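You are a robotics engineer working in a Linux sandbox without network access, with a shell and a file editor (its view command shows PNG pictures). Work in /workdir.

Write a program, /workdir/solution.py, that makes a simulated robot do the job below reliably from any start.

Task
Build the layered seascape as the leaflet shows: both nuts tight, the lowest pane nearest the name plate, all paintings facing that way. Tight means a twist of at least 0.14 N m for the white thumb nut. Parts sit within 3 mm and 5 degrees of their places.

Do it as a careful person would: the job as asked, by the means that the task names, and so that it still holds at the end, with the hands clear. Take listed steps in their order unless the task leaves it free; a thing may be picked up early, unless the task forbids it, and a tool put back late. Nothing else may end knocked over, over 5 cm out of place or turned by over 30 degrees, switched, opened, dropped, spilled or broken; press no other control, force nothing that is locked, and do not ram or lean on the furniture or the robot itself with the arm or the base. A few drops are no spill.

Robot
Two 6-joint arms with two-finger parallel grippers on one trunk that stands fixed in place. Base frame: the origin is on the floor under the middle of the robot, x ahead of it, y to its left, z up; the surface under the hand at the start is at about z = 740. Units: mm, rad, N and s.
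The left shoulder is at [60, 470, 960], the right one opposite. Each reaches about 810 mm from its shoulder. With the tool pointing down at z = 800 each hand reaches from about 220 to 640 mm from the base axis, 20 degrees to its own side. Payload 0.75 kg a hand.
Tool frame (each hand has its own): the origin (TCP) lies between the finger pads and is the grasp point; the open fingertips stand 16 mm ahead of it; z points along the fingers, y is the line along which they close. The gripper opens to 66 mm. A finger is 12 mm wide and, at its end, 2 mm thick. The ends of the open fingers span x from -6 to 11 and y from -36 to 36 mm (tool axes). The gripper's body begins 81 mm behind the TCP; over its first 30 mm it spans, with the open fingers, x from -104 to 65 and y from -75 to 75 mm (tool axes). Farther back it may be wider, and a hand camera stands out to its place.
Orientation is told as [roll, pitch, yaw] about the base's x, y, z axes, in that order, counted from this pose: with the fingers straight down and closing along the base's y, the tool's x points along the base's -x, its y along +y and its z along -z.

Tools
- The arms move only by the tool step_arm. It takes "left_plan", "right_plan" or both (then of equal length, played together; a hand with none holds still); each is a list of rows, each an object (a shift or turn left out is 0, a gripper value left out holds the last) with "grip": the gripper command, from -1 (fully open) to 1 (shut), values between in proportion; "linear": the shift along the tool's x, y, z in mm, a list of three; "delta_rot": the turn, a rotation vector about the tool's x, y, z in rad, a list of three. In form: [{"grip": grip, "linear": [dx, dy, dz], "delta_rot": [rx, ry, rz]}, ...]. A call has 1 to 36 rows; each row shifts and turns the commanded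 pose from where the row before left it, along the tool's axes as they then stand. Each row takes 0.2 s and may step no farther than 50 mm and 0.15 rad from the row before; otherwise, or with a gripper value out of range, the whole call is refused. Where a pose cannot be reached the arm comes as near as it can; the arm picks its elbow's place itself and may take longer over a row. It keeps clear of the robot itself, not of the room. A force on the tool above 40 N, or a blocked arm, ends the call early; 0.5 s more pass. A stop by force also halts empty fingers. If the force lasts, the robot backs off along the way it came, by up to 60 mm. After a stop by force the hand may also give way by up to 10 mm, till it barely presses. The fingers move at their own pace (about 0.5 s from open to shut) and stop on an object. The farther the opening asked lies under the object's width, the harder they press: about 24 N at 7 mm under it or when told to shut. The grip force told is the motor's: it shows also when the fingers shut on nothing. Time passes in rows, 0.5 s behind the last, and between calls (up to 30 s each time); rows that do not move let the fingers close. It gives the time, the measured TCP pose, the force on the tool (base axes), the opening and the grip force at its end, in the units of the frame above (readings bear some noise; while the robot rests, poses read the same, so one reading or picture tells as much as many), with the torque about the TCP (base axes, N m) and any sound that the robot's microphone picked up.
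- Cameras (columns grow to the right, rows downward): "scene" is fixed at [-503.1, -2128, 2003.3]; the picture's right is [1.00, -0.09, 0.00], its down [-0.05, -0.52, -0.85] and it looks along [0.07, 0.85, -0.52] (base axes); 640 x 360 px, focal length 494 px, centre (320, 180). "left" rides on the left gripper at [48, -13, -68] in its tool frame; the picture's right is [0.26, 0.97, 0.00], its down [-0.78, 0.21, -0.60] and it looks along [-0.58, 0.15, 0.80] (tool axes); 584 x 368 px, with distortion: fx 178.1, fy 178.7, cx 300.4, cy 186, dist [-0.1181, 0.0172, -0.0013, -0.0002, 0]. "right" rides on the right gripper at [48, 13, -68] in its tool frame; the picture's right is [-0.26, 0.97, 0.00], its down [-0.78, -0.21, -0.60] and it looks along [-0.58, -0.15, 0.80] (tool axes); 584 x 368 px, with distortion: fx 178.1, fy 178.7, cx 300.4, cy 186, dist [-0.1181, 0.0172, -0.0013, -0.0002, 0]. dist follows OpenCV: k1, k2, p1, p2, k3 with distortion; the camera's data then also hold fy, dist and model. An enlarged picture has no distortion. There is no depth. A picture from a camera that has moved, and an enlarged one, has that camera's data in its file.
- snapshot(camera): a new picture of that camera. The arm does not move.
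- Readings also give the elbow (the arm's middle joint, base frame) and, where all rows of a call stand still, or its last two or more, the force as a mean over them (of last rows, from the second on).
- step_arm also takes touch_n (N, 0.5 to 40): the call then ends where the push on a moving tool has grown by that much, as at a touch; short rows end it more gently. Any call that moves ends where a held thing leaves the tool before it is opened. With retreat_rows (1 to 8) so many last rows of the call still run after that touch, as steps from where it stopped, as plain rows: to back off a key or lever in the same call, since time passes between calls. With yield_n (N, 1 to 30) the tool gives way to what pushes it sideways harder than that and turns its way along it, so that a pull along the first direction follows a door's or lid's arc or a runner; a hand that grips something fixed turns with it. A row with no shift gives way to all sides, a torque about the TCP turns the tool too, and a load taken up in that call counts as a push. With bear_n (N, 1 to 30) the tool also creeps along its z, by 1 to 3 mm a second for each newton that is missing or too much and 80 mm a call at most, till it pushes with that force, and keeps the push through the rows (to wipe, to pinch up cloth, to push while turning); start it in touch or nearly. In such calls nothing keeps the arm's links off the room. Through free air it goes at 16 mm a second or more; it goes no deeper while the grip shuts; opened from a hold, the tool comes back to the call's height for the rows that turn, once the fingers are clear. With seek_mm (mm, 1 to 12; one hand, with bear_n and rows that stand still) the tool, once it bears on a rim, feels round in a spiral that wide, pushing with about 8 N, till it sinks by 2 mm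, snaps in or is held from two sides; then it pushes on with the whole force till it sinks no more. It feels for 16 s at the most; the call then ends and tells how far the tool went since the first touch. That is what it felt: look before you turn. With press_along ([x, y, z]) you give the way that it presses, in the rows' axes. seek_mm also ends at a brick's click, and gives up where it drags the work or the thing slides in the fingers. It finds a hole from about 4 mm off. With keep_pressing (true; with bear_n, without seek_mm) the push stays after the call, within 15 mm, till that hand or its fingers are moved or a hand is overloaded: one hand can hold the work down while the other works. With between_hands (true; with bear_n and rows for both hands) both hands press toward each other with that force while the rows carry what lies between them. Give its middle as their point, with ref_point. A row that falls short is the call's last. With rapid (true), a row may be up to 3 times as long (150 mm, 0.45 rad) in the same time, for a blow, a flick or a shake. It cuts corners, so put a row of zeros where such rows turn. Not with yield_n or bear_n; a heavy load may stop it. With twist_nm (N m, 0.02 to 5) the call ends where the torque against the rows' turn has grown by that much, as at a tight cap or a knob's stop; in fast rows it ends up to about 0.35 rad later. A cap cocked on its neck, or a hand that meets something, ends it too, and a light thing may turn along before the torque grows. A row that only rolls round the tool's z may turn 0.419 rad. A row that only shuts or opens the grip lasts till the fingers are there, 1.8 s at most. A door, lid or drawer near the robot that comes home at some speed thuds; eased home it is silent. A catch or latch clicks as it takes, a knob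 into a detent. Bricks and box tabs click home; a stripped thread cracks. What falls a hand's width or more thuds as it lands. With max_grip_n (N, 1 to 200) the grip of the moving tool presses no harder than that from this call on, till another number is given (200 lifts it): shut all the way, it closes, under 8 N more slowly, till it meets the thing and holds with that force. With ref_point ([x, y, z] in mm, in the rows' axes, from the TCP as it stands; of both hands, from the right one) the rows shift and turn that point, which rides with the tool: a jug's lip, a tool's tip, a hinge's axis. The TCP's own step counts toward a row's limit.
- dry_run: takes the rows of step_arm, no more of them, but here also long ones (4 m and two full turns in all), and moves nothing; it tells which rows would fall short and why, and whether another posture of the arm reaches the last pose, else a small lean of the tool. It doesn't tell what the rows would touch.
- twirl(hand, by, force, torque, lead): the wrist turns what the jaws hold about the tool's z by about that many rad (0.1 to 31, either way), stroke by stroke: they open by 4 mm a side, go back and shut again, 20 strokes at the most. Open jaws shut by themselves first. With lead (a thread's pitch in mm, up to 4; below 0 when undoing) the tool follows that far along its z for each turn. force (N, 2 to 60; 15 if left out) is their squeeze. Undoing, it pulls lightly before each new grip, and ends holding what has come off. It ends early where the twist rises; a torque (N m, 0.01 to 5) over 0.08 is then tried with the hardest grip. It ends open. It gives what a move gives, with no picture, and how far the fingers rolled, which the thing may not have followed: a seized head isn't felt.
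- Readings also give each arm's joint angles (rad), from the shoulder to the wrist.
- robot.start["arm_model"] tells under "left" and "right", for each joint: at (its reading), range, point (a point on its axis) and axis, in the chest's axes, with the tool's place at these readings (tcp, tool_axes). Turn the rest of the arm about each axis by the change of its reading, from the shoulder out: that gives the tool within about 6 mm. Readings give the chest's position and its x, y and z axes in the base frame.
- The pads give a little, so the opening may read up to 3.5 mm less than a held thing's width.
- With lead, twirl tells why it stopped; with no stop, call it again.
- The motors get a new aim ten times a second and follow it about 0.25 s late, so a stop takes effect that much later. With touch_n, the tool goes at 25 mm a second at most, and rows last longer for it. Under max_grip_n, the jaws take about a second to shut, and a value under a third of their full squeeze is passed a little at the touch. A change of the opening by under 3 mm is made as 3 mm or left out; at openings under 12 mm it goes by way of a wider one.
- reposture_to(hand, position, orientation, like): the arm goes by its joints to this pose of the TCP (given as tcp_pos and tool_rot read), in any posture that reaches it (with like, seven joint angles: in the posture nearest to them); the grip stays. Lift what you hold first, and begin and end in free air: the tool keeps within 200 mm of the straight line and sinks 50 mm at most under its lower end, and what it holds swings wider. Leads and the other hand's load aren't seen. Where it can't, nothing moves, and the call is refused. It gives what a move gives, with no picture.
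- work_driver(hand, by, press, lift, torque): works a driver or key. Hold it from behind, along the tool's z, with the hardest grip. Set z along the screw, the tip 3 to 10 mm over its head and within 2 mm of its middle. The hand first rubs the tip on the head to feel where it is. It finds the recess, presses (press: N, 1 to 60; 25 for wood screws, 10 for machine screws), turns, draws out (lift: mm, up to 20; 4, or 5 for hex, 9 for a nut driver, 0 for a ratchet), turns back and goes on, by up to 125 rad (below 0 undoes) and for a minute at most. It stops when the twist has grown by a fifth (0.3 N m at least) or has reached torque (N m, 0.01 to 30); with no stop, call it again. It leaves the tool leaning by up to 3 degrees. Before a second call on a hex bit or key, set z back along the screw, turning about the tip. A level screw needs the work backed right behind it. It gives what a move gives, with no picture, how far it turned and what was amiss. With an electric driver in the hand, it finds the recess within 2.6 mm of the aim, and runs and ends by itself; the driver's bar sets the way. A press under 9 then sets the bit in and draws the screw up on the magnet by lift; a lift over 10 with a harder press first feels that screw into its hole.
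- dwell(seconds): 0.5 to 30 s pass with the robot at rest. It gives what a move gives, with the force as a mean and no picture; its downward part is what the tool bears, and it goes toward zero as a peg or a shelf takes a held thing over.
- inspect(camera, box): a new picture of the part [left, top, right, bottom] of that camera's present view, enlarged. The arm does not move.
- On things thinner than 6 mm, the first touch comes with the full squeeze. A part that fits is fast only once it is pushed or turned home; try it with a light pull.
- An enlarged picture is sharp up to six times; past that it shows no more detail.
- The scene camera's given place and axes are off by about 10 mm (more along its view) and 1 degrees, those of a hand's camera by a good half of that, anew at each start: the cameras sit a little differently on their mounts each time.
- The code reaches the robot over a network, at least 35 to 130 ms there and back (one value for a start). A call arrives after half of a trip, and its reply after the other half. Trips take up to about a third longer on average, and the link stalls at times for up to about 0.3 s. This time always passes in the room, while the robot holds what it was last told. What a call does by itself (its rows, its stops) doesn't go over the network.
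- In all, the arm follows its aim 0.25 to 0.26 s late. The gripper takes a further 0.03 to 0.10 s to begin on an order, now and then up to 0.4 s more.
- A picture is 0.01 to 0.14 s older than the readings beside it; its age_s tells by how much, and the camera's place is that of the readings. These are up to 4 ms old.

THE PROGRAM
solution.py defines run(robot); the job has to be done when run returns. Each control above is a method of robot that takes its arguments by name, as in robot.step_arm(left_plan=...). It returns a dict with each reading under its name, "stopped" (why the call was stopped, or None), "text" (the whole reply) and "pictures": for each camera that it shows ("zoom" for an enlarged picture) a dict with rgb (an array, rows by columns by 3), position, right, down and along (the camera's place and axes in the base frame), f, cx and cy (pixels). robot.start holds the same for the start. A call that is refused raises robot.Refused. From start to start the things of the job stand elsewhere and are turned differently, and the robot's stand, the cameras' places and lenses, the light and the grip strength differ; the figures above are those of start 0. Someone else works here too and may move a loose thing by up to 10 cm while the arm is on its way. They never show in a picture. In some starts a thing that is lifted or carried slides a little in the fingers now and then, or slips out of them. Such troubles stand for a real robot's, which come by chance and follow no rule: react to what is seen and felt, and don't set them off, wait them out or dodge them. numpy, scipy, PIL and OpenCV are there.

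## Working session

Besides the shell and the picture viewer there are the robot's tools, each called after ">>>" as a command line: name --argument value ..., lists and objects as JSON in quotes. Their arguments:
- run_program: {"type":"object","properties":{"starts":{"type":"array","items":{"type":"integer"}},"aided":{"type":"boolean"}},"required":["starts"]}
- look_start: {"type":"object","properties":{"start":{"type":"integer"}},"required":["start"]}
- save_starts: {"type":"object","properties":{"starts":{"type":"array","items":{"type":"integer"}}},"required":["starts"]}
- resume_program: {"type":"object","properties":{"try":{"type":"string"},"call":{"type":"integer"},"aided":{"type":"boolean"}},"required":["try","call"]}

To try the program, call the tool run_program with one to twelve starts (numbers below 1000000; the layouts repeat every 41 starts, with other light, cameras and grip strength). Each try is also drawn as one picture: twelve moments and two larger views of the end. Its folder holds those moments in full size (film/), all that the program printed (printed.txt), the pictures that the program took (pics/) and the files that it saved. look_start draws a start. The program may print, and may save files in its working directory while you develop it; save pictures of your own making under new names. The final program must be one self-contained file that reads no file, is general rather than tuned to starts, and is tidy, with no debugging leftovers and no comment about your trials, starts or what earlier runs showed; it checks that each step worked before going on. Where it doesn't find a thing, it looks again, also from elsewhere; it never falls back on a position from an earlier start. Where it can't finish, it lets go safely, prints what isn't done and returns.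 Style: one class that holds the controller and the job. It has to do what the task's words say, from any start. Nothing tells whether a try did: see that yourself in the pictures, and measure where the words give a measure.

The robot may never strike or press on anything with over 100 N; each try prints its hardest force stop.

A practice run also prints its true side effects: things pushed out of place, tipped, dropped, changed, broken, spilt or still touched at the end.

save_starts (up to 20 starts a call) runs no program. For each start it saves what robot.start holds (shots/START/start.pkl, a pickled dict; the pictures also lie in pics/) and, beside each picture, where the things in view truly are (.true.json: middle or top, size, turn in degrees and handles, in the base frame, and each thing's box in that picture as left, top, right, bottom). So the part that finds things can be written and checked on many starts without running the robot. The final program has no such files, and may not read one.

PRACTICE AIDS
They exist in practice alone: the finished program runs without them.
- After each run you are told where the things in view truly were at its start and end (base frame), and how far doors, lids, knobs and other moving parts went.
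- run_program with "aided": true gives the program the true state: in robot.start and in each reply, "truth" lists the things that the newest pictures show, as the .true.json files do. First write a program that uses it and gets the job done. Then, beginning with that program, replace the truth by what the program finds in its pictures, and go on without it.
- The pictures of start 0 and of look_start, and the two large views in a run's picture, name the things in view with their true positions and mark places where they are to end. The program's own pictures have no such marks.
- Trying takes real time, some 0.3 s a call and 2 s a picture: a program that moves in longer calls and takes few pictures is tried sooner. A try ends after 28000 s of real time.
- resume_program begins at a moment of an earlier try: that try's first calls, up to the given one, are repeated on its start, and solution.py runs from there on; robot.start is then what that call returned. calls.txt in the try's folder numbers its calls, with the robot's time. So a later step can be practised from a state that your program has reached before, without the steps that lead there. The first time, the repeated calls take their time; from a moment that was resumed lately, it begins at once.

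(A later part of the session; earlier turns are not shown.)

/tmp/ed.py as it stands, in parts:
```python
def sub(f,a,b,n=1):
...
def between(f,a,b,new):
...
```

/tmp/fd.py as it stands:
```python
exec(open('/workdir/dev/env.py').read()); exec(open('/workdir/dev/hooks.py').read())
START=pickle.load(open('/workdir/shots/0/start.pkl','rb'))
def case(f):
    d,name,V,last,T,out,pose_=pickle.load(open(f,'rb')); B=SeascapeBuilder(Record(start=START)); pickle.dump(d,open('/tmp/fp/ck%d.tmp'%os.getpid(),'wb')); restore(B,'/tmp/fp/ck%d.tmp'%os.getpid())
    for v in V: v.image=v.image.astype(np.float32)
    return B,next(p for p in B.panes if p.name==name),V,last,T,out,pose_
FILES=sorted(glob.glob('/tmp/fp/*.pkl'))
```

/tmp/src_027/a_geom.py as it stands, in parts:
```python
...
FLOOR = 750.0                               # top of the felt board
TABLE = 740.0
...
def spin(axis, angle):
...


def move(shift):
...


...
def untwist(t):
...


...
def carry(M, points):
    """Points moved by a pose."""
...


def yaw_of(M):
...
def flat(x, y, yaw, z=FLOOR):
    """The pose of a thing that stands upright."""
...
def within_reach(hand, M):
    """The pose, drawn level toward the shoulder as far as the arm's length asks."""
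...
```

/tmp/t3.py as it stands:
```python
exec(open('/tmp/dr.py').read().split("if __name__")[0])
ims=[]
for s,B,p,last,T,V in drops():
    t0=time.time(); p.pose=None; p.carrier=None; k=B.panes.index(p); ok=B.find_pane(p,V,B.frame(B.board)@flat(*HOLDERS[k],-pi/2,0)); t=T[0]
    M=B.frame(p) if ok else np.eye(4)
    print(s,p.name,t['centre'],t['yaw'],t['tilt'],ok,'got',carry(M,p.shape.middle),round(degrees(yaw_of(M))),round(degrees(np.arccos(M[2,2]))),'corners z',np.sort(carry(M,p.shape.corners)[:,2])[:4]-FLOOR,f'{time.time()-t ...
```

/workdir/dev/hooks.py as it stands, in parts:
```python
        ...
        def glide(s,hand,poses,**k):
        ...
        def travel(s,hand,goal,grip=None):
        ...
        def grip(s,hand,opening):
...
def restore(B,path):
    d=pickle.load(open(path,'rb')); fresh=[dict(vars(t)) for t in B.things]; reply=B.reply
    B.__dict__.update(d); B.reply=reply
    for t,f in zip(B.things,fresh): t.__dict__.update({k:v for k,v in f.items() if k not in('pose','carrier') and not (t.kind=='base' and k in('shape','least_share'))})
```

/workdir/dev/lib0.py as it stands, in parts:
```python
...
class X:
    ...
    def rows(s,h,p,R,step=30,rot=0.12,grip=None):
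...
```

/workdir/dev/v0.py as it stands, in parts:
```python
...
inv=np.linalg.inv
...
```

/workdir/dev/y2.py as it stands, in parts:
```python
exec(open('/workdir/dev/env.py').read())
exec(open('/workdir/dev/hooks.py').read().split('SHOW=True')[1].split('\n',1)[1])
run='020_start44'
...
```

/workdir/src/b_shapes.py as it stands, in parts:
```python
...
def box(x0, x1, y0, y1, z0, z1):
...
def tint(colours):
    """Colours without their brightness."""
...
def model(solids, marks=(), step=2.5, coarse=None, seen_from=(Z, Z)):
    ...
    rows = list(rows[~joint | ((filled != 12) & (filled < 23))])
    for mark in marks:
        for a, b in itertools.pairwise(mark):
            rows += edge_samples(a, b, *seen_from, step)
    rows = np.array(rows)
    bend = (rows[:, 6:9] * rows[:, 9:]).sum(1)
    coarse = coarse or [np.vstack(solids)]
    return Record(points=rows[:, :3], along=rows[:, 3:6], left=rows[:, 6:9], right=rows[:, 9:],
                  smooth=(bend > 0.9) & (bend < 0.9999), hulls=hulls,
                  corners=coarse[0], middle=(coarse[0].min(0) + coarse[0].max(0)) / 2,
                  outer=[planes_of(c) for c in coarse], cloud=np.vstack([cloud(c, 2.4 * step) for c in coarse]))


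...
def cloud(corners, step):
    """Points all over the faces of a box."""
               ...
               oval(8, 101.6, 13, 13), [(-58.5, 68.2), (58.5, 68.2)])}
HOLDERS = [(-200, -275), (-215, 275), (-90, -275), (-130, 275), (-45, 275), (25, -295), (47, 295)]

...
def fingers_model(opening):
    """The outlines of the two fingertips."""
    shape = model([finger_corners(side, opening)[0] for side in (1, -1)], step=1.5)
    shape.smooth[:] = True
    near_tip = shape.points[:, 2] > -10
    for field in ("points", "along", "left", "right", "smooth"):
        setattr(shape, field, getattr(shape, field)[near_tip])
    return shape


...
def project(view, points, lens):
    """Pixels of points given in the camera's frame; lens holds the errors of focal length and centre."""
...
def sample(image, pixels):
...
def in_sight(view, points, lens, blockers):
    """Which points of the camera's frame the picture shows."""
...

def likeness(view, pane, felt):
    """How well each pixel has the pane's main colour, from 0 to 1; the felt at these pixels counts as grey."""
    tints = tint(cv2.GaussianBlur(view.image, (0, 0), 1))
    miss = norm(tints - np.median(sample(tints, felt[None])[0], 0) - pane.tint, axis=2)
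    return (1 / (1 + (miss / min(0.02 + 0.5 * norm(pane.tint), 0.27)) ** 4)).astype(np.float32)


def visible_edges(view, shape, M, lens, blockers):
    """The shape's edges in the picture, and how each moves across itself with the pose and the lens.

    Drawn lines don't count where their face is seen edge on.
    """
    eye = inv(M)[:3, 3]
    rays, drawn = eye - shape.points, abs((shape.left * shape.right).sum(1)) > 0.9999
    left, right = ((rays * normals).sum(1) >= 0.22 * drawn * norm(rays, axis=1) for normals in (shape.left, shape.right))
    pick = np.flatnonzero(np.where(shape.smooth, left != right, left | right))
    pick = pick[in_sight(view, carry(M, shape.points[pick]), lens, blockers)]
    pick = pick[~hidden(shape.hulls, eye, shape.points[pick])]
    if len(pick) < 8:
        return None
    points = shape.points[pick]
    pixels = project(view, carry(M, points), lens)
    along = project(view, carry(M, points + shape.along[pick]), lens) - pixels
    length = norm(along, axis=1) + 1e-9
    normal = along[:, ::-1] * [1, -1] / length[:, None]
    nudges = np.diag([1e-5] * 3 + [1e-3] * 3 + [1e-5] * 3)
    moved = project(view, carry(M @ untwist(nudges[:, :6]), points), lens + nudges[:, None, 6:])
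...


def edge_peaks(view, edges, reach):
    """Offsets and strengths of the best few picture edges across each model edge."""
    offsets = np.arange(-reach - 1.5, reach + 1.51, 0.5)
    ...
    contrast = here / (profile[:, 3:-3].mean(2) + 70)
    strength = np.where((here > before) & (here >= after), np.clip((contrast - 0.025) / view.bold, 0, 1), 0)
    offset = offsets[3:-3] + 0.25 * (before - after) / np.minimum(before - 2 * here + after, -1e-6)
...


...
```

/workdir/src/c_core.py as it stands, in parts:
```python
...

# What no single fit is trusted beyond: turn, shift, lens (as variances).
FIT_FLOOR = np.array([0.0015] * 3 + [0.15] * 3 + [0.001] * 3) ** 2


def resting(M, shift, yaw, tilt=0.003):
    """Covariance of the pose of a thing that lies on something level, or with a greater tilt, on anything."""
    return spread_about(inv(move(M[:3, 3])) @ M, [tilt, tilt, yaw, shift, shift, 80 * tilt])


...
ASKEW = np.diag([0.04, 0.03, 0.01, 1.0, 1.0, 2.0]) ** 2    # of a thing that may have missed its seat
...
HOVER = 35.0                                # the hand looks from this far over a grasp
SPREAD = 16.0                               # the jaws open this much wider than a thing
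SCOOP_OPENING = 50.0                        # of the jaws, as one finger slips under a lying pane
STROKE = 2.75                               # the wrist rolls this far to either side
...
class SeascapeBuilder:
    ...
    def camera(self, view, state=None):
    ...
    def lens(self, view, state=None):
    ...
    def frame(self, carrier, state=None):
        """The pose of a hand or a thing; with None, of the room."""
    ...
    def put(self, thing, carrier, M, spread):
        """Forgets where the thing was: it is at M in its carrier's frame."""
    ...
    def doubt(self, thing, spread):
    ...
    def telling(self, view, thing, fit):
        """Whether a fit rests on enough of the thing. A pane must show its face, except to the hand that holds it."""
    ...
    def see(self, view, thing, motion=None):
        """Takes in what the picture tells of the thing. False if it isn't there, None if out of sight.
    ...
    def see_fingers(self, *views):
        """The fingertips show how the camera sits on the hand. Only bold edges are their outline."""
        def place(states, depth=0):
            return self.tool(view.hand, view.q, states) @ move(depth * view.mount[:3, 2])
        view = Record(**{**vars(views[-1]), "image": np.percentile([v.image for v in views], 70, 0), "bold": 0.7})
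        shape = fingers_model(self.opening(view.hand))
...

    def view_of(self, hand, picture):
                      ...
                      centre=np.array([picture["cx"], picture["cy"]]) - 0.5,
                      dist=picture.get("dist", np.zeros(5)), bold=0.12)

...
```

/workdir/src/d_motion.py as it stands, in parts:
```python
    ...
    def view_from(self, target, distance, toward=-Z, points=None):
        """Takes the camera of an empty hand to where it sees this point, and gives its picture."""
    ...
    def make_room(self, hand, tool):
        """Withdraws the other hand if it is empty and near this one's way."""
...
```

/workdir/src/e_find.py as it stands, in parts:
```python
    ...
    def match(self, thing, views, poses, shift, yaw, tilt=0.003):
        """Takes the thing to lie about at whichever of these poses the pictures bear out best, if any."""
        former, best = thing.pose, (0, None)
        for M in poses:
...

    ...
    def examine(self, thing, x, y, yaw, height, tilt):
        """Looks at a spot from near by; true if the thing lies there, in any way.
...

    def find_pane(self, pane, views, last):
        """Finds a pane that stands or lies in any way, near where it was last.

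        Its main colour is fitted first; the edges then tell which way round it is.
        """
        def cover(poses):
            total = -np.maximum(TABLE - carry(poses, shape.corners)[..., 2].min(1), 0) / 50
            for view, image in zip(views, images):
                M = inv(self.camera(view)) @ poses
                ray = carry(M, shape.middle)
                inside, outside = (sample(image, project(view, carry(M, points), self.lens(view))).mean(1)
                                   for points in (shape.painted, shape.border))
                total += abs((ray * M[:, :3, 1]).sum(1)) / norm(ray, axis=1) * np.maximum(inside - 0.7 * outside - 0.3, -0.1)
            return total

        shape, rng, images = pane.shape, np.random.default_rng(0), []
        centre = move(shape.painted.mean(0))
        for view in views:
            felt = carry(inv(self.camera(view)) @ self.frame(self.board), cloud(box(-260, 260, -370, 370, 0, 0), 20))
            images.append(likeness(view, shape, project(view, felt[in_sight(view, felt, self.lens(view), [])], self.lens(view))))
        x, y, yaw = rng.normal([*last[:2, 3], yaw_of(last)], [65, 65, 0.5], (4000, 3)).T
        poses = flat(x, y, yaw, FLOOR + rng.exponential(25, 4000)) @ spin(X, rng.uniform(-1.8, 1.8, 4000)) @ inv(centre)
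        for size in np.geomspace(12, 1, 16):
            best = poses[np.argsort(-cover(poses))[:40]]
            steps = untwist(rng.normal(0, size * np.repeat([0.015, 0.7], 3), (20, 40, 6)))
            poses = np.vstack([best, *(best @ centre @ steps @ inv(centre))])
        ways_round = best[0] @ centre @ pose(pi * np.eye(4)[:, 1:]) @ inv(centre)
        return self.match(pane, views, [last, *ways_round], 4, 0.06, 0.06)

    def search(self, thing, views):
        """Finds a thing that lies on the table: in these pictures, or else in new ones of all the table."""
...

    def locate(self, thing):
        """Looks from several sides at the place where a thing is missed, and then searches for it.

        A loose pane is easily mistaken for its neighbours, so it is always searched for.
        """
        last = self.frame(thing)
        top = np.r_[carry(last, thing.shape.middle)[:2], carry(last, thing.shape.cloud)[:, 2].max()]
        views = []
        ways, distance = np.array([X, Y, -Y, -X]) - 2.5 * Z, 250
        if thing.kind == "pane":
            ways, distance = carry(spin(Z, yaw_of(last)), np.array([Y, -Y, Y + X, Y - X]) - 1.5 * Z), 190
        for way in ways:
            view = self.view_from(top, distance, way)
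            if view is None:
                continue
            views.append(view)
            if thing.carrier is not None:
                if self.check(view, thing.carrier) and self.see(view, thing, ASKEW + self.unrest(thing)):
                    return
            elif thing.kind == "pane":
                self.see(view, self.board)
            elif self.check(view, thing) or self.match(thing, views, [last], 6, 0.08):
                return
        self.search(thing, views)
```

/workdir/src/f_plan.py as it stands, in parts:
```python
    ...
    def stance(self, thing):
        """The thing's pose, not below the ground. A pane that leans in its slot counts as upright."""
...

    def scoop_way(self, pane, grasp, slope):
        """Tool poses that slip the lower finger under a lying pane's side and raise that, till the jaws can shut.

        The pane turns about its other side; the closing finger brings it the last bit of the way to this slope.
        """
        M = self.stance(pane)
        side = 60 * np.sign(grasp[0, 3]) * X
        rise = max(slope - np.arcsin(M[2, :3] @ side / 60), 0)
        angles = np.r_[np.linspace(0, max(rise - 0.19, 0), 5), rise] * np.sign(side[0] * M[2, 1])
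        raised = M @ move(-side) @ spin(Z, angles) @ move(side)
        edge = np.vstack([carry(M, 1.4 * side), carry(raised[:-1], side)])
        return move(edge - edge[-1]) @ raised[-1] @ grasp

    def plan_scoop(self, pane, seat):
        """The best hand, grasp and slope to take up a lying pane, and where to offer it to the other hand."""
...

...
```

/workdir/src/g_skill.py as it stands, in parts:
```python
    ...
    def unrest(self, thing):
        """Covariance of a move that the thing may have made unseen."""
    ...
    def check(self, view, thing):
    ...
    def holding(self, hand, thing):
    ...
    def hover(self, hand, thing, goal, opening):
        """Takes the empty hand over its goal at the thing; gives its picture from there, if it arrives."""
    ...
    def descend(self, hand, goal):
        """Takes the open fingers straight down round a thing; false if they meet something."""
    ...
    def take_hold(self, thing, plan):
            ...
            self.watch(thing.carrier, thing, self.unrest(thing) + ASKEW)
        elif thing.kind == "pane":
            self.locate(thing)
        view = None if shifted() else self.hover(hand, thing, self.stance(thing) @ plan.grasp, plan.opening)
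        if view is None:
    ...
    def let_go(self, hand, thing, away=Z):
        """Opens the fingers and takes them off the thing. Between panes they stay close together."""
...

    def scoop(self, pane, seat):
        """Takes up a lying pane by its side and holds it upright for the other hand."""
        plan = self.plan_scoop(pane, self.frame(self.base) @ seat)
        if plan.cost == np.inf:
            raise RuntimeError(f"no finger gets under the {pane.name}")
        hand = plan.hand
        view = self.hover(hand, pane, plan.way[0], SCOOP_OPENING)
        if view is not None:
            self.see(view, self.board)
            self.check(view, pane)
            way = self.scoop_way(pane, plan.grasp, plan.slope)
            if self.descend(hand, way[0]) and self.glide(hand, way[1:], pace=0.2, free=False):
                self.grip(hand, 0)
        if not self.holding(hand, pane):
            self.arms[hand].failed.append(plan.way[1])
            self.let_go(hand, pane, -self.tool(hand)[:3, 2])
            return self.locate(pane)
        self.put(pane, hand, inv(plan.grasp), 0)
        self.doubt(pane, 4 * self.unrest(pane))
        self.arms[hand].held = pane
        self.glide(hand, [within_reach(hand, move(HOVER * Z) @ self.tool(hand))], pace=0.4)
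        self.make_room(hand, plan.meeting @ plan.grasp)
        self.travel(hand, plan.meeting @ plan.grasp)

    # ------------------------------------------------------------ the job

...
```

```bash
cd /workdir; cat > /tmp/e2.py <<'EOF'
exec(open('/tmp/ed.py').read())
between('src/b_shapes.py','def likeness(view, pane, felt):','def visible_edges','''def likeness(view, pane, felt):
    """How well each pixel has the pane's main colour, from 0 to 1; the felt at these pixels counts as grey.

    Through the glass the colour is paler and greener.
    """
    tints = tint(cv2.GaussianBlur(view.image, (0, 0), 1))
    tints -= np.median(sample(tints, felt[None])[0], 0)
    misses = [norm(tints - own, axis=2) / min(0.02 + 0.5 * norm(own), 0.27) for own in (pane.tint, pane.tint / 3 + GLASS)]
    return (1 / (1 + np.minimum(*misses) ** 4)).astype(np.float32)


''')
sub('src/b_shapes.py','HOLDERS = [','GLASS = np.array([-0.08, 0.04, 0.04])       # its tint\nHOLDERS = [')
EOF
python3 /tmp/e2.py; cat > /tmp/t10.py <<'EOF'
exec(open('/tmp/fd.py').read())
k,n=int(sys.argv[1]),int(sys.argv[2]); nv=int(sys.argv[3]) if len(sys.argv)>3 else 4
seen=set()
for f in FILES[k::n]:
    B,p,V,last,T,out,M=case(f)
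    if len(V)!=nv: continue
    info=[]; m=B.match; sg=B.sight
    def match(thing,views,poses,*a):
        info.append(carry(poses[1],p.shape.middle)-T['centre']); rows=[]
        def sight(*b,**c):
            fit=sg(*b,**c); rows.append((fit.size,fit.share) if B.telling(b[0],p,fit) else (0,0)); return fit
        B.sight=sight; o=m(thing,views,poses,*a); r=np.array(rows[:len(poses)*len(views)]).reshape(len(poses),-1,2); info.append((r[...,0]*r[...,1]).sum(1)/(r[...,0].sum(1)+1e-9)); return o
    B.match=match; t0=time.time(); ok=B.find_pane(p,V,last); M=B.frame(p) if ok else np.eye(4)
    d=carry(M,p.shape.middle)-T['centre']; tl=degrees(np.arccos(min(1,M[2,2])))
    print(f[8:15],p.name[:6],f"t{T['tilt']:3d} z{T['centre'][2]:.0f}",'ok ' if ok and norm(d)<9 and abs(tl-T['tilt'])<4 else 'BAD' if ok else '-- ',d.round() if ok else '','cem',info[0].round(),'shares',info[1],f'{time.time()-t0:.0f}s',flush=True)
EOF
(OMP_NUM_THREADS=1 python3 /tmp/t10.py 0 2 > /tmp/o0 & OMP_NUM_THREADS=1 python3 /tmp/t10.py 1 2 > /tmp/o1; wait); sort /tmp/o0 /tmp/o1
```

```text
246_269 wave p t  0 z787 ok  [-1. -1. -0.] cem [-1. -1. -1.] shares [0.82 0.82 0.56 0.65 0.57] 3s
246_277 wave p t  0 z787 ok  [-1. -1. -0.] cem [-1. -1. -1.] shares [0.81 0.81 0.55 0.64 0.56] 2s
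246_327 boat p t  0 z793 ok  [ 2. -1. -1.] cem [ 2.  0. 10.] shares [0.65 0.64 0.43 0.5  0.43] 2s
246_335 boat p t  0 z793 ok  [ 2. -0. -1.] cem [ 2. -1. 10.] shares [0.66 0.64 0.42 0.48 0.41] 2s
246_386 lighth t 72 z778 ok  [ 2. -2. -1.] cem [-18.  -1.   0.] shares [0.31 0.43 0.74 0.54 0.48] 2s
246_404 lighth t 90 z764 ok  [ 2. -1. -0.] cem [ 0. -2.  1.] shares [0.26 0.69 0.43 0.45 0.54] 2s
246_422 lighth t 90 z764 ok  [ 2. -2. -0.] cem [-21.  -1.   4.] shares [0.3  0.43 0.64 0.49 0.45] 2s
246_486 hill p t100 z762 ok  [ 1.  1. -2.] cem [-3.  1.  4.] shares [0.27 0.75 0.32 0.38 0.54] 2s
246_504 hill p t 90 z752 ok  [ 2.  0. -2.] cem [-5. -0.  3.] shares [0.23 0.64 0.38 0.42 0.57] 2s
246_526 sunset t  0 z811 ok  [ 1. -2. -0.] cem [137. 127. -16.] shares [0.76 0.24 0.26 0.25 0.24] 2s
246_534 sunset t  0 z811 ok  [ 1. -2. -1.] cem [-153.  133.   40.] shares [0.76 0.23 0.27 0.22 0.29] 2s
247_180 sand p t 90 z752 --   cem [ 110. -154.   16.] shares [0.28 0.27 0.27 0.28 0.27] 2s
247_293 surf p t  5 z781 ok  [-7.  3. -1.] cem [-8.  2.  4.] shares [0.64 0.59 0.5  0.48 0.45] 2s
247_302 surf p t  5 z781 ok  [-7.  4. -0.] cem [-8.  3.  3.] shares [0.66 0.66 0.48 0.5  0.51] 2s
247_352 wave p t 90 z765 ok  [ 0.  5. -1.] cem [-3.  9.  2.] shares [0.22 0.65 0.44 0.46 0.52] 2s
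249_165 sand p t108 z760 ok  [2. 4. 1.] cem [10.  7.  3.] shares [0.39 0.52 0.72 0.51 0.43] 2s
249_248 surf p t  0 z781 ok  [-3.  5. -0.] cem [ 48.  48. -12.] shares [0.61 0.25 0.32 0.3  0.24] 2s
249_256 surf p t  0 z781 --   cem [44. 43. -5.] shares [0.58 0.28 0.32 0.29 0.27] 2s
249_306 surf p t  5 z781 ok  [-3.  4. -0.] cem [41. 43. -2.] shares [0.62 0.26 0.32 0.31 0.25] 2s
249_314 surf p t  5 z781 --   cem [ 39.  44. -10.] shares [0.58 0.26 0.28 0.28 0.27] 2s
252_149 sand p t 11 z786 --   cem [ 11. -17. -16.] shares [0.6  0.24 0.22 0.24 0.26] 2s
252_262 surf p t  0 z793 ok  [ 4. -1. -1.] cem [4. 0. 1.] shares [0.68 0.66 0.39 0.43 0.54] 2s
252_270 surf p t  0 z793 ok  [ 4. -1. -0.] cem [3. 1. 2.] shares [0.67 0.66 0.45 0.48 0.56] 2s
252_318 wave p t  5 z787 ok  [ 2. -0. -1.] cem [3. 0. 0.] shares [0.71 0.71 0.45 0.56 0.52] 2s
252_326 wave p t  5 z787 ok  [ 2. -0. -1.] cem [ 3. -0. -0.] shares [0.71 0.71 0.45 0.57 0.52] 2s
252_375 boat p t 90 z764 ok  [ 4. -0. -1.] cem [ 2. -1.  2.] shares [0.33 0.73 0.47 0.52 0.62] 2s
252_500 sunset t 90 z752 --   cem [-23.  -3.  14.] shares [0.3  0.35 0.44 0.38 0.42] 2s
254_162 sand p t108 z760 --   cem [  78. -158.   13.] shares [0.41 0.32 0.31 0.31 0.33] 2s
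254_276 surf p t104 z759 --   cem [ 4.  5. -9.] shares [0.37 0.53 0.36 0.37 0.53] 2s
257_146 sand p t  0 z787 ok  [-6. -4. -0.] cem [ -6.  -2. -13.] shares [0.77 0.47 0.44 0.39 0.43] 2s
257_154 sand p t  0 z787 ok  [-7. -4. -0.] cem [-11.  -4.  -5.] shares [0.78 0.47 0.46 0.4  0.42] 2s
257_203 surf p t  0 z781 ok  [-1. -4. -1.] cem [  4. -53.  -4.] shares [0.65 0.34 0.22 0.26 0.33] 2s
257_211 surf p t  0 z781 ok  [-1. -4. -1.] cem [ 8. -4. 48.] shares [0.65 0.36 0.37 0.43 0.35] 2s
257_260 wave p t101 z759 ok  [-5. -5.  4.] cem [-3. -5.  2.] shares [0.2  0.62 0.46 0.47 0.49] 2s
257_404 lighth t 90 z764 --   cem [ 4. -6.  1.] shares [0.26 0.56 0.44 0.43 0.54] 2s
259_240 surf p t 90 z752 --   cem [6. 1. 2.] shares [0.29 0.28 0.3  0.37 0.31] 2s
259_353 wave p t101 z759 ok  [ 4.  2. -3.] cem [ 4.  2. -0.] shares [0.24 0.73 0.43 0.52 0.52] 2s
259_448 lighth t 72 z777 ok  [1. 3. 0.] cem [-1.  4.  3.] shares [0.24 0.75 0.49 0.51 0.55] 2s
260_211 sand p t  0 z787 ok  [ 2. -3. -1.] cem [ -4.  -2. -12.] shares [0.8  0.41 0.43 0.45 0.46] 2s
260_219 sand p t  0 z787 ok  [ 2. -3. -1.] cem [  7.  -3. -24.] shares [0.83 0.47 0.47 0.42 0.48] 2s
260_327 boat p t 90 z769 ok  [ 8. -2. -2.] cem [23. -5. -5.] shares [0.34 0.44 0.63 0.56 0.42] 2s
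260_440 lighth t 78 z762 BAD [10. -4. -1.] cem [ 7. -3.  1.] shares [0.3  0.61 0.46 0.49 0.52] 2s
261_193 sand p t  0 z775 ok  [ 0. -1. -0.] cem [-75.  12. -27.] shares [0.73 0.43 0.37 0.35 0.42] 2s
261_201 sand p t  0 z775 ok  [ 0. -1. -0.] cem [-76.  20. -27.] shares [0.73 0.43 0.38 0.37 0.42] 2s
261_308 boat p t  0 z805 ok  [ 1. -3. -1.] cem [-1. -2.  3.] shares [0.82 0.82 0.6  0.64 0.58] 2s
261_316 boat p t  0 z805 ok  [ 1. -3. -1.] cem [-0. -2.  3.] shares [0.81 0.8  0.59 0.64 0.58] 2s
261_396 hill p t 90 z764 --   cem [-5.  1. -1.] shares [0.2  0.59 0.46 0.48 0.53] 2s
267_179 sand p t  0 z775 ok  [-6. -1.  0.] cem [-4. -1. -6.] shares [0.69 0.37 0.34 0.3  0.31] 2s
267_187 sand p t  0 z775 ok  [-7. -0. -0.] cem [-5. -0. -7.] shares [0.68 0.38 0.4  0.36 0.33] 2s
267_237 surf p t  0 z781 ok  [-4. -1. -1.] cem [-24.  -5.  -5.] shares [0.67 0.45 0.36 0.36 0.46] 2s
267_247 surf p t  0 z781 ok  [-4. -2. -1.] cem [-22.  -1.  -5.] shares [0.66 0.45 0.36 0.35 0.45] 2s
267_297 wave p t  0 z799 ok  [-6. -1. -0.] cem [-7. -2.  2.] shares [0.71 0.75 0.48 0.56 0.53] 2s
267_305 wave p t  0 z799 ok  [-6. -1. -0.] cem [-7. -1.  2.] shares [0.72 0.72 0.47 0.54 0.53] 2s
267_403 lighth t 78 z762 --   cem [-5. -1.  2.] shares [0.27 0.54 0.44 0.43 0.47] 2s
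267_516 hill p t 81 z761 --   cem [-5. -4. -3.] shares [0.32 0.45 0.34 0.38 0.45] 2s
268_165 sand p t  0 z787 ok  [-0. -2. -0.] cem [  65. -155.  -35.] shares [0.75 0.31 0.32 0.29 0.32] 2s
268_173 sand p t  0 z787 ok  [-0. -2. -0.] cem [  3.  -3. -11.] shares [0.74 0.45 0.47 0.43 0.42] 2s
268_311 lighth t 90 z764 BAD [ 9. -3.  0.] cem [14. -2.  0.] shares [0.31 0.72 0.48 0.5  0.62] 2s
268_420 hill p t  0 z805 ok  [ 2. -6. -1.] cem [ 4. -4. -1.] shares [0.79 0.79 0.52 0.59 0.51] 2s
268_428 hill p t  0 z805 ok  [ 2. -6. -1.] cem [ 3. -4.  1.] shares [0.78 0.78 0.54 0.61 0.51] 2s
268_448 hill p t 82 z760 --   cem [-2. -5.  1.] shares [0.17 0.59 0.48 0.45 0.56] 2s
```

```bash
cd /workdir; cat > /tmp/e3.py <<'EOF'
exec(open('/tmp/ed.py').read())
between('src/b_shapes.py','def likeness(view, pane, felt):','def visible_edges','''def likeness(view, pane, felt):
    """How well each pixel has the pane's main colour: from the front, and paler through the glass.

    The felt at these pixels counts as grey.
    """
    tints = tint(cv2.GaussianBlur(view.image, (0, 0), 1))
    tints -= np.median(sample(tints, felt[None])[0], 0)
    own = np.array([pane.tint, pane.tint / 3 + GLASS])
    miss = norm(tints[:, :, None] - own, axis=3) / np.minimum(0.025 + 0.5 * norm(own, axis=1), 0.27)
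    return (1 / (1 + miss ** 4)).astype(np.float32)


''')
between('src/e_find.py','    def find_pane(self, pane, views, last):','    def search(','''    def find_pane(self, pane, views, last):
        """Finds a pane that stands or has fallen near where it was last: first its main colour, then its edges."""
        def cover(poses):
            total = (np.minimum(carry(poses, shape.corners)[..., 2].min(1) - TABLE, 0) / 50
                     - (norm((poses - last)[:, :2, 3], axis=1) / 250) ** 2)
            for view, image in zip(views, images):
                M = inv(self.camera(view)) @ poses
                ray = carry(M, shape.middle)
                facing = (ray * M[:, :3, 1]).sum(1) / norm(ray, axis=1)
                inside, outside = (sample(image, project(view, carry(M, points), self.lens(view))).mean(1)
                                   for points in (shape.painted, shape.border))
                total += abs(facing) * np.maximum(np.where(facing > 0, *(inside - 0.7 * outside).T) - 0.3, -0.1)
            return total

        shape, rng, images = pane.shape, np.random.default_rng(0), []
        centre, pane.least_share = move(shape.painted.mean(0)), DIM_SHARE
        for view in views:
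            felt = carry(inv(self.camera(view)) @ self.frame(self.board), cloud(box(-260, 260, -370, 370, 0, 0), 20))
            felt = felt[in_sight(view, felt, self.lens(view), [])]
            images.append(likeness(view, shape, project(view, felt, self.lens(view))))
        x, y, yaw = rng.normal([*last[:2, 3], yaw_of(last)], [65, 65, 0.4], (4000, 3)).T
        poses = flat(x, y, yaw, FLOOR + rng.exponential(25, 4000)) @ spin(X, rng.uniform(-1.9, 1.9, 4000)) @ inv(centre)
        for size in np.geomspace(12, 1, 16):
            best = poses[np.argsort(-cover(poses))[:40]]
            steps = untwist(rng.normal(0, size * np.repeat([0.015, 0.7], 3), (20, 40, 6)))
            poses = np.vstack([best, *(best @ centre @ steps @ inv(centre))])
        return self.match(pane, views, [last, best[0], best[0] @ centre @ spin(X, pi) @ inv(centre)], 4, 0.06, 0.06)

''')
sub('src/e_find.py','former, best = thing.pose, (0, None)','former, best = thing.pose, (-np.inf, None)')
sub('src/c_core.py','\n\n\n# What no single fit','\n\n# What no single fit')
sub('src/c_core.py','** 2\n\n\ndef resting','** 2\nDIM_SHARE = 0.42                            # so much of a fallen pane\'s lines shows at the least\n\n\ndef resting')
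sub('src/g_skill.py','''        elif thing.kind == "pane":
            self.locate(thing)
        view = None''','''        elif thing.kind == "pane" and thing.carrier is not None:
            self.locate(thing)
        view = None''')
EOF
python3 /tmp/e3.py; (OMP_NUM_THREADS=1 python3 /tmp/t10.py 0 2 > /tmp/o0 & OMP_NUM_THREADS=1 python3 /tmp/t10.py 1 2 > /tmp/o1; wait); sort /tmp/o0 /tmp/o1 | grep -v "t  0 z... ok"; (OMP_NUM_THREADS=1 python3 /tmp/t10.py 0 2 14 > /tmp/o0 & OMP_NUM_THREADS=1 python3 /tmp/t10.py 1 2 14 > /tmp/o1; wait); echo; sort /tmp/o0 /tmp/o1; python3 /tmp/t3.py
```

```text
246_386 lighth t 72 z778 ok  [ 2. -2. -1.] cem [ 3. -3. -3.] shares [0.31 0.75 0.45] 2s
246_404 lighth t 90 z764 ok  [ 2. -1. -1.] cem [ 1. -3.  0.] shares [0.26 0.69 0.42] 2s
246_422 lighth t 90 z764 ok  [ 2. -2.  0.] cem [-0.  1. -1.] shares [0.3  0.63 0.43] 2s
246_486 hill p t100 z762 ok  [ 1.  1. -2.] cem [-1.  2. -1.] shares [0.27 0.75 0.32] 2s
246_504 hill p t 90 z752 ok  [ 1.  0. -2.] cem [-2.  1.  1.] shares [0.23 0.69 0.38] 2s
247_180 sand p t 90 z752 --   cem [39. 17.  2.] shares [0.28 0.3  0.33] 2s
247_293 surf p t  5 z781 ok  [-7.  3. -1.] cem [42. 41. -7.] shares [0.64 0.26 0.33] 2s
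247_302 surf p t  5 z781 ok  [-7.  4. -0.] cem [-8.  3.  4.] shares [0.66 0.66 0.47] 2s
247_352 wave p t 90 z765 ok  [ 0.  5. -1.] cem [-3.  9.  1.] shares [0.22 0.65 0.43] 2s
249_165 sand p t108 z760 ok  [2. 4. 1.] cem [-1.  6.  1.] shares [0.39 0.72 0.51] 2s
249_306 surf p t  5 z781 ok  [-3.  4. -0.] cem [41. 43. -3.] shares [0.62 0.25 0.3 ] 2s
249_314 surf p t  5 z781 ok  [-1.  6. -1.] cem [43. 44. -5.] shares [0.58 0.23 0.23] 2s
252_149 sand p t 11 z786 ok  [ 4.  1. -0.] cem [  9. -15. -16.] shares [0.6  0.3  0.32] 2s
252_318 wave p t  5 z787 ok  [ 2. -0. -1.] cem [ 5.  0. -4.] shares [0.71 0.72 0.46] 2s
252_326 wave p t  5 z787 ok  [ 2. -0. -1.] cem [ 5. -0. -4.] shares [0.71 0.71 0.47] 2s
252_375 boat p t 90 z764 ok  [ 4. -0. -1.] cem [ 3. -1.  1.] shares [0.33 0.73 0.49] 2s
252_500 sunset t 90 z752 ok  [ 6. -0. -3.] cem [ 1. -0. -2.] shares [0.3  0.81 0.56] 2s
254_162 sand p t108 z760 ok  [5. 3. 1.] cem [ 1. -3.  5.] shares [0.41 0.72 0.51] 2s
254_276 surf p t104 z759 --   cem [ 3.  5. -8.] shares [0.37 0.52 0.37] 2s
257_260 wave p t101 z759 ok  [-5. -5.  4.] cem [-3. -5.  2.] shares [0.2  0.62 0.46] 2s
257_404 lighth t 90 z764 ok  [ 0. -6. -0.] cem [ 5. -6.  2.] shares [0.26 0.56 0.44] 2s
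259_240 surf p t 90 z752 --   cem [5. 2. 2.] shares [0.29 0.28 0.3 ] 2s
259_353 wave p t101 z759 ok  [ 4.  2. -3.] cem [ 8.  2. -7.] shares [0.24 0.72 0.54] 2s
259_448 lighth t 72 z777 ok  [1. 3. 0.] cem [ 1.  5. -0.] shares [0.24 0.76 0.49] 2s
260_327 boat p t 90 z769 ok  [ 8. -2. -2.] cem [ 9. -3. -2.] shares [0.34 0.63 0.44] 2s
260_440 lighth t 78 z762 BAD [11. -4. -0.] cem [ 9. -3.  1.] shares [0.3  0.61 0.46] 2s
261_396 hill p t 90 z764 ok  [-0. -2.  1.] cem [-4.  1. -2.] shares [0.2  0.59 0.46] 2s
267_403 lighth t 78 z762 --   cem [-3.  0.  2.] shares [0.27 0.52 0.43] 2s
267_516 hill p t 81 z761 --   cem [-5. -4. -3.] shares [0.32 0.45 0.33] 2s
268_311 lighth t 90 z764 BAD [ 9. -3.  0.] cem [14. -3. -1.] shares [0.31 0.72 0.48] 2s
268_448 hill p t 82 z760 ok  [ 1. -4. -2.] cem [-2. -5.  0.] shares [0.17 0.59 0.47] 2s

247_211 sand p t 90 z752 BAD [ 87. 219.  34.] cem [ 79. 235.  28.] shares [0.25 0.48 0.52] 5s
247_241 sand p t 90 z752 BAD [ 84. 233.  32.] cem [ 79. 236.  28.] shares [0.24 0.45 0.52] 5s
249_196 sand p t108 z760 ok  [ 2.  4. -1.] cem [1. 8. 1.] shares [0.33 0.73 0.58] 5s
249_226 sand p t108 z760 ok  [ 2.  4. -1.] cem [1. 8. 1.] shares [0.4  0.74 0.58] 5s
249_287 surf p t  0 z781 ok  [-3.  4. -1.] cem [ -7.  45. -13.] shares [0.61 0.16 0.15] 4s
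252_180 sand p t 11 z786 ok  [ 3.  1. -1.] cem [-84.  17. -38.] shares [0.54 0.21 0.27] 5s
252_210 sand p t 11 z786 ok  [ 3.  1. -1.] cem [-84.  15. -38.] shares [0.53 0.2  0.27] 5s
254_193 sand p t108 z760 ok  [ 5.  4. -0.] cem [4. 7. 3.] shares [0.45 0.69 0.56] 5s
254_223 sand p t108 z760 ok  [ 5.  4. -1.] cem [3. 7. 4.] shares [0.41 0.69 0.58] 5s
257_291 wave p t101 z759 ok  [-6. -5.  0.] cem [-6. -3.  0.] shares [0.19 0.69 0.58] 5s
257_321 wave p t101 z759 ok  [-5. -5.  0.] cem [-7. -3.  0.] shares [0.21 0.69 0.58] 5s
259_271 surf p t 90 z752 --   cem [ 8.  2. -2.] shares [0.38 0.37 0.36] 4s
259_301 surf p t 90 z752 --   cem [ 8.  3. -2.] shares [0.43 0.33 0.39] 4s
260_358 boat p t 90 z769 ok  [ 8. -2. -1.] cem [ 9. -3. -2.] shares [0.35 0.63 0.48] 6s
260_388 boat p t 90 z769 ok  [ 8. -2. -1.] cem [ 8. -3. -1.] shares [0.34 0.63 0.48] 6s
261_427 hill p t 90 z764 ok  [ 1. -2. -1.] cem [-3. -2. -2.] shares [0.24 0.64 0.57] 6s
261_457 hill p t 90 z764 ok  [ 1. -2. -1.] cem [-2. -2. -3.] shares [0.23 0.63 0.57] 6s
267_434 lighth t 78 z762 --   cem [-4. -3. -3.] shares [0.3  0.48 0.42] 5s
267_464 lighth t 78 z762 --   cem [-4. -4. -3.] shares [0.32 0.47 0.42] 5s
268_342 lighth t 90 z764 BAD [ 9. -3.  1.] cem [10. -5. -2.] shares [0.34 0.58 0.4 ] 6s
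268_372 lighth t 90 z764 BAD [ 9. -3.  0.] cem [10. -5. -2.] shares [0.36 0.58 0.42] 6s
164 sand pane [424.0, -152.0, 775.0] -90.0 0 False got [ 0.  0. 25.] 0 0 corners z [-750. -750. -750. -750.] 1.6s 4
165 wave pane [558.0, -252.0, 759.0] -90.0 101 True got [ 558.08 -245.6   755.71] -89 100 corners z [-3.78 -3.09  1.14  1.83] 1.9s 4
165 boat pane [512.0, 224.0, 775.0] -87.0 93 True got [505.51 229.1  774.2 ] -86 94 corners z [10.09 15.03 16.15 21.08] 1.8s 4
166 lighthouse pane [534.0, 311.0, 764.0] -90.0 90 True got [528.89 310.49 762.  ] -90 89 corners z [ 8.42  8.5  10.5  10.58] 1.9s 4
166 hill pane [627.0, -255.0, 759.0] -90.0 97 True got [ 622.45 -255.18  755.96] -90 95 corners z [-2.05 -0.17  2.93  4.81] 1.8s 4
167 sunset pane [664.0, 330.0, 752.0] -90.0 90 True got [664.12 337.67 749.08] -89 89 corners z [-4.61 -4.01 -2.84 -2.24] 2.1s 4
169 wave pane [501.0, -184.0, 802.0] -89.0 17 False got [ 0.  0. 37.] 0 0 corners z [-750. -750. -750. -750.] 1.5s 4
169 boat pane [510.0, 289.0, 764.0] -89.0 90 True got [510.83 290.66 762.77] -89 89 corners z [ 8.97  9.57 10.98 11.58] 1.7s 4
170 lighthouse pane [510.0, 298.0, 799.0] -86.0 4 True got [513.34 296.76 798.5 ] -86 5 corners z [-0.7  -0.39 -0.3   0.  ] 1.7s 4
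170 hill pane [605.0, -225.0, 805.0] -86.0 0 True got [ 609.18 -224.96  803.32] -86 0 corners z [-1.81 -1.81 -1.56 -1.55] 1.8s 4
171 sunset pane [702.0, 326.0, 759.0] -89.0 96 True got [702.93 324.43 755.9 ] -89 95 corners z [-2.6  -2.19  2.38  2.78] 2.1s 4
```

```bash
cd /workdir; cat > /tmp/e4.py <<'EOF'
exec(open('/tmp/ed.py').read())
sub('src/b_shapes.py','def edge_peaks(view, edges, reach):\n    """Offsets and strengths of the best few picture edges across each model edge."""','def edge_peaks(view, edges, reach, bold):\n    """Offsets and strengths of the best few picture edges across each model edge; a bold one counts in full."""')
sub('src/b_shapes.py','/ view.bold','/ bold')
sub('src/b_shapes.py','edge_peaks(view, edges, reach)\n','edge_peaks(view, edges, reach, shape.bold)\n')
sub('src/b_shapes.py','hulls=hulls,\n','hulls=hulls, bold=0.12,\n')
sub('src/b_shapes.py','''    """The outlines of the two fingertips."""''','''    """The outlines of the two fingertips, which are very bold."""''')
sub('src/b_shapes.py','    shape.smooth[:] = True\n','    shape.smooth[:], shape.bold = True, 0.7\n')
sub('src/c_core.py',' Only bold edges are their outline.','')
sub('src/c_core.py',', "bold": 0.7}','}')
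sub('src/c_core.py',', bold=0.12)',')')
sub('src/c_core.py','DIM_SHARE = 0.42                            # so much of a fallen pane\'s lines shows at the least\n','')
sub('src/e_find.py','centre, pane.least_share = move(shape.painted.mean(0)), DIM_SHARE','centre, shape.bold = move(shape.painted.mean(0)), 0.05')
sub('src/e_find.py','''first its main colour, then its edges."""''','''first its main colour, then its edges.

        These may now be dim, with the painting under the glass.
        """''')
sub('dev/hooks.py',"not (t.kind=='base' and k in('shape','least_share'))})","not (t.kind=='base' and k in('shape','least_share'))}); t.shape.__dict__.setdefault('bold',0.12)")
EOF
python3 /tmp/e4.py; (OMP_NUM_THREADS=1 python3 /tmp/t10.py 0 2 > /tmp/o0 & OMP_NUM_THREADS=1 python3 /tmp/t10.py 1 2 > /tmp/o1; wait); sort /tmp/o0 /tmp/o1 | grep -v "t  0 z... ok"; (OMP_NUM_THREADS=1 python3 /tmp/t10.py 0 2 14 > /tmp/o0 & OMP_NUM_THREADS=1 python3 /tmp/t10.py 1 2 14 > /tmp/o1; wait); echo; sort /tmp/o0 /tmp/o1
```

```text
246_386 lighth t 72 z778 ok  [ 2. -2. -1.] cem [ 3. -3. -3.] shares [0.38 0.8  0.49] 2s
246_404 lighth t 90 z764 ok  [ 2. -1. -0.] cem [ 1. -3.  0.] shares [0.31 0.72 0.48] 2s
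246_422 lighth t 90 z764 ok  [ 2. -2. -0.] cem [-0.  1. -1.] shares [0.36 0.68 0.48] 2s
246_486 hill p t100 z762 ok  [ 1.  0. -2.] cem [-1.  2. -1.] shares [0.36 0.78 0.4 ] 2s
246_504 hill p t 90 z752 ok  [ 0.  0. -0.] cem [-2.  1.  1.] shares [0.32 0.75 0.44] 2s
247_180 sand p t 90 z752 --   cem [39. 17.  2.] shares [0.32 0.37 0.4 ] 2s
247_293 surf p t  5 z781 ok  [-7.  3. -1.] cem [42. 41. -7.] shares [0.8  0.37 0.41] 2s
247_302 surf p t  5 z781 ok  [-7.  4. -0.] cem [-8.  3.  4.] shares [0.83 0.83 0.6 ] 2s
247_352 wave p t 90 z765 ok  [ 0.  5. -1.] cem [-3.  9.  1.] shares [0.   0.78 0.52] 2s
249_165 sand p t108 z760 ok  [2. 4. 1.] cem [-1.  6.  1.] shares [0.5  0.83 0.6 ] 2s
249_306 surf p t  5 z781 ok  [-3.  5. -0.] cem [41. 43. -3.] shares [0.79 0.36 0.41] 2s
249_314 surf p t  5 z781 ok  [-1.  6. -1.] cem [43. 44. -5.] shares [0.79 0.35 0.34] 2s
252_149 sand p t 11 z786 ok  [ 4.  1. -0.] cem [  9. -15. -16.] shares [0.78 0.39 0.41] 2s
252_318 wave p t  5 z787 ok  [ 2. -0. -1.] cem [ 5.  0. -4.] shares [0.83 0.83 0.62] 2s
252_326 wave p t  5 z787 ok  [ 2. -0. -1.] cem [ 5. -0. -4.] shares [0.83 0.83 0.61] 2s
252_375 boat p t 90 z764 ok  [ 4. -0. -1.] cem [ 3. -1.  1.] shares [0.41 0.73 0.52] 2s
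252_500 sunset t 90 z752 ok  [ 6. -0. -3.] cem [ 1. -0. -2.] shares [0.43 0.82 0.59] 2s
254_162 sand p t108 z760 ok  [5. 3. 1.] cem [ 1. -3.  5.] shares [0.51 0.82 0.57] 2s
254_276 surf p t104 z759 BAD [  2.   5. -10.] cem [ 3.  5. -8.] shares [0.44 0.63 0.48] 2s
257_260 wave p t101 z759 ok  [-5. -5.  4.] cem [-3. -5.  2.] shares [0.   0.76 0.58] 2s
257_404 lighth t 90 z764 ok  [ 0. -6. -0.] cem [ 5. -6.  2.] shares [0.33 0.71 0.57] 2s
259_240 surf p t 90 z752 --   cem [5. 2. 2.] shares [0.38 0.42 0.34] 2s
259_353 wave p t101 z759 ok  [ 4.  2. -3.] cem [ 8.  2. -7.] shares [0.33 0.75 0.56] 2s
259_448 lighth t 72 z777 ok  [1. 3. 0.] cem [ 1.  5. -0.] shares [0.33 0.79 0.53] 2s
260_327 boat p t 90 z769 ok  [ 8. -2. -1.] cem [ 9. -3. -2.] shares [0.41 0.75 0.52] 2s
260_440 lighth t 78 z762 BAD [11. -4. -1.] cem [ 9. -3.  1.] shares [0.37 0.76 0.58] 2s
261_396 hill p t 90 z764 ok  [-0. -1.  1.] cem [-4.  1. -2.] shares [0.32 0.73 0.57] 2s
267_403 lighth t 78 z762 BAD [-5. -2.  2.] cem [-3.  0.  2.] shares [0.37 0.72 0.58] 2s
267_516 hill p t 81 z761 ok  [-7. -3. -2.] cem [-5. -4. -3.] shares [0.43 0.68 0.51] 2s
268_311 lighth t 90 z764 BAD [ 9. -3.  0.] cem [14. -3. -1.] shares [0.4  0.84 0.59] 2s
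268_448 hill p t 82 z760 ok  [ 4. -4.  4.] cem [-2. -5.  0.] shares [0.28 0.76 0.57] 2s

247_211 sand p t 90 z752 BAD [ 70. 238.  41.] cem [ 79. 235.  28.] shares [0.33 0.52 0.6 ] 5s
247_241 sand p t 90 z752 --   cem [ 79. 236.  28.] shares [0.33 0.52 0.6 ] 4s
249_196 sand p t108 z760 ok  [ 2.  4. -1.] cem [1. 8. 1.] shares [0.46 0.81 0.65] 4s
249_226 sand p t108 z760 ok  [ 2.  4. -1.] cem [1. 8. 1.] shares [0.57 0.82 0.64] 5s
249_287 surf p t  0 z781 ok  [-3.  4. -0.] cem [ -7.  45. -13.] shares [0.77 0.27 0.26] 4s
252_180 sand p t 11 z786 ok  [ 3.  1. -1.] cem [-84.  17. -38.] shares [0.69 0.34 0.37] 5s
252_210 sand p t 11 z786 ok  [ 3.  1. -1.] cem [-84.  15. -38.] shares [0.68 0.33 0.37] 4s
254_193 sand p t108 z760 ok  [ 5.  4. -0.] cem [4. 7. 3.] shares [0.57 0.8  0.64] 4s
254_223 sand p t108 z760 ok  [ 5.  4. -0.] cem [3. 7. 4.] shares [0.5  0.79 0.66] 5s
257_291 wave p t101 z759 ok  [-6. -5.  0.] cem [-6. -3.  0.] shares [0.27 0.79 0.66] 5s
257_321 wave p t101 z759 ok  [-5. -5.  0.] cem [-7. -3.  0.] shares [0.29 0.8  0.67] 5s
259_271 surf p t 90 z752 --   cem [ 8.  2. -2.] shares [0.46 0.47 0.38] 4s
259_301 surf p t 90 z752 --   cem [ 8.  3. -2.] shares [0.46 0.43 0.4 ] 4s
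260_358 boat p t 90 z769 ok  [ 8. -2. -1.] cem [ 9. -3. -2.] shares [0.42 0.81 0.6 ] 5s
260_388 boat p t 90 z769 ok  [ 8. -2. -1.] cem [ 8. -3. -1.] shares [0.42 0.8  0.6 ] 5s
261_427 hill p t 90 z764 ok  [ 1. -2. -1.] cem [-3. -2. -2.] shares [0.3  0.76 0.68] 6s
261_457 hill p t 90 z764 ok  [ 1. -2. -1.] cem [-2. -2. -3.] shares [0.31 0.75 0.68] 6s
267_434 lighth t 78 z762 BAD [-3. -3.  2.] cem [-4. -3. -3.] shares [0.4  0.65 0.57] 6s
267_464 lighth t 78 z762 BAD [-3. -3.  1.] cem [-4. -4. -3.] shares [0.4  0.64 0.57] 6s
268_342 lighth t 90 z764 BAD [ 9. -3.  1.] cem [10. -5. -2.] shares [0.45 0.71 0.56] 6s
268_372 lighth t 90 z764 BAD [ 9. -3.  0.] cem [10. -5. -2.] shares [0.45 0.72 0.57] 6s
```

```bash
cd /workdir; cat > /tmp/e5.py <<'EOF'
exec(open('/tmp/ed.py').read())
between('src/f_plan.py','    def scoop_way(','    def plan_scoop(','''    def scoop_way(self, pane, grasp, slope):
        """Tool poses: beside a lying pane, with the lower finger under its side, and raising that to this slope."""
        M = self.stance(pane)
        side = 60 * np.sign(grasp[0, 3]) * X
        rise = max(slope - np.arcsin(M[2, :3] @ side / 60), 0) * np.sign(side[0] * M[2, 1])
        raised = M @ move(-side) @ spin(Z, np.linspace(0, rise, 4)) @ move(side)
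        edge, tool = carry(raised, side), raised[-1] @ grasp
        under = edge[0] + (SCOOP_OPENING - pane.width) / 2 * np.sign(tool[2, 1]) * tool[:3, 1]
        return move(np.vstack([under + M[:3, :3] @ (0.4 * side), under, edge[2:]]) - edge[-1]) @ tool

''')
between('src/g_skill.py','    def scoop(self, pane, seat):','    # ------------------------------------------------------------ the job','''    def scoop(self, pane, seat):
        """Takes up a lying pane by its side and holds it upright for the other hand."""
        plan = self.plan_scoop(pane, self.frame(self.base) @ seat)
        if plan.cost == np.inf:
            raise RuntimeError(f"no finger gets under the {pane.name}")
        hand, view = plan.hand, self.hover(plan.hand, pane, plan.way[0], SCOOP_OPENING)
        if view is None or self.see(view, self.board) is False or not self.check(view, pane):
            return self.locate(pane)
        way = self.scoop_way(pane, plan.grasp, plan.slope)
        if self.descend(hand, way[0]) and self.glide(hand, way[1:2], pace=0.2, free=False):
            self.grip(hand, 0)
            self.glide(hand, way[2:], pace=0.3, free=False)
        if not self.holding(hand, pane):
            self.arms[hand].failed.append(way[1])
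            self.let_go(hand, pane, -self.tool(hand)[:3, 2])
            return self.locate(pane)
        self.put(pane, hand, inv(plan.grasp), 0)
        self.doubt(pane, 4 * self.unrest(pane))
        self.arms[hand].held = pane
        self.glide(hand, [within_reach(hand, move(HOVER * Z) @ self.tool(hand))], pace=0.4)
        self.make_room(hand, plan.meeting @ plan.grasp)
        self.travel(hand, plan.meeting @ plan.grasp)

''')
sub('src/c_core.py','SCOOP_OPENING = 50.0','SCOOP_OPENING = 38.0')
between('src/e_find.py','    def locate(self, thing):',None,'''    def locate(self, thing):
        """Looks from several sides at the place where a thing is missed, and then searches for it.

        A loose part may have rolled over, and a loose pane is easily mistaken for its neighbours.
        """
        last, loose = self.frame(thing), thing.carrier is None and thing is not self.base
        top = np.r_[carry(last, thing.shape.middle)[:2], carry(last, thing.shape.cloud)[:, 2].max()]
        ways, distance, views = np.array([X, Y, -Y, -X]) - 2.5 * Z, 250, []
        if thing.kind == "pane":
            ways, distance = carry(spin(Z, yaw_of(last)), np.array([Y, -Y, Y + X, Y - X]) - 1.5 * Z), 190
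        elif loose and self.examine(thing, *top[:2], yaw_of(last), FLOOR, 0.003):
            return
        for view in filter(None, (self.view_from(top, distance, way) for way in ways)):
            views.append(view)
            if loose:
                self.see(view, self.board)
            elif thing is self.base:
                if self.check(view, thing) or self.match(thing, views, [last], 6, 0.08):
                    return
            elif self.check(view, thing.carrier) and self.see(view, thing, ASKEW + self.unrest(thing)):
                return
        self.search(thing, views)
''')
EOF
python3 /tmp/e5.py; grep -n "locate(" src/*.py; cat /tmp/t6.py
```

```text
src/e_find.py:193:    def locate(self, thing):
src/g_skill.py:48:            self.locate(thing)
src/g_skill.py:53:            self.locate(thing)
src/g_skill.py:72:        self.locate(thing)
src/g_skill.py:129:            self.locate(thing)
src/g_skill.py:170:            self.locate(self.base)
src/g_skill.py:227:            self.locate(thing)
src/g_skill.py:245:            self.locate(pane)
src/g_skill.py:260:                self.locate(self.base)
src/g_skill.py:328:                self.locate(base)
src/g_skill.py:331:                self.locate(self.bar)
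src/g_skill.py:355:            self.locate(pane)
src/g_skill.py:383:            return self.locate(pane)
src/g_skill.py:391:            return self.locate(pane)
exec(open('/tmp/dr.py').read().split("if __name__")[0])
out=[]
for s,B,p,last,T,V in drops():
    p.pose=None; p.carrier=None; k=B.panes.index(p); ok=B.find_pane(p,V,B.frame(B.board)@flat(*HOLDERS[k],-pi/2,0)); t=T[0]
    if not ok: continue
    for q in B.things:
        if q.kind in('bar','rail','nut') and not (s,p.name[:4]) in((165,'boat'),(169,'wave')): q.pose=None
    B.base.pose=flat(430,15,0); t0=time.time(); seat=B.base.pose@pane_seat(k)
    if B.frame(p)[2,2]>.72:
        P=B.plan(p,seat[None]); print(s,p.name,t['tilt'],'plan',P.cost<1e9 and (P.hand,round(P.cost,1),P.opening,pp(P.grasp@DOWN))); continue
    P=B.plan_scoop(p,seat)
    print(s,p.name,t['centre'],t['tilt'],f'{time.time()-t0:.1f}s',P.cost<1e9 and (P.hand,round(float(P.cost),1),carry(P.grasp,PINCH),P.grasp[:3,2],round(degrees(P.slope)),pp(P.meeting),'gaps',B.clearance(P.way,50,B.obstacles(p)),backward(P.hand,P.way[1]),backward(P.hand,P.meeting@P.grasp)))
```

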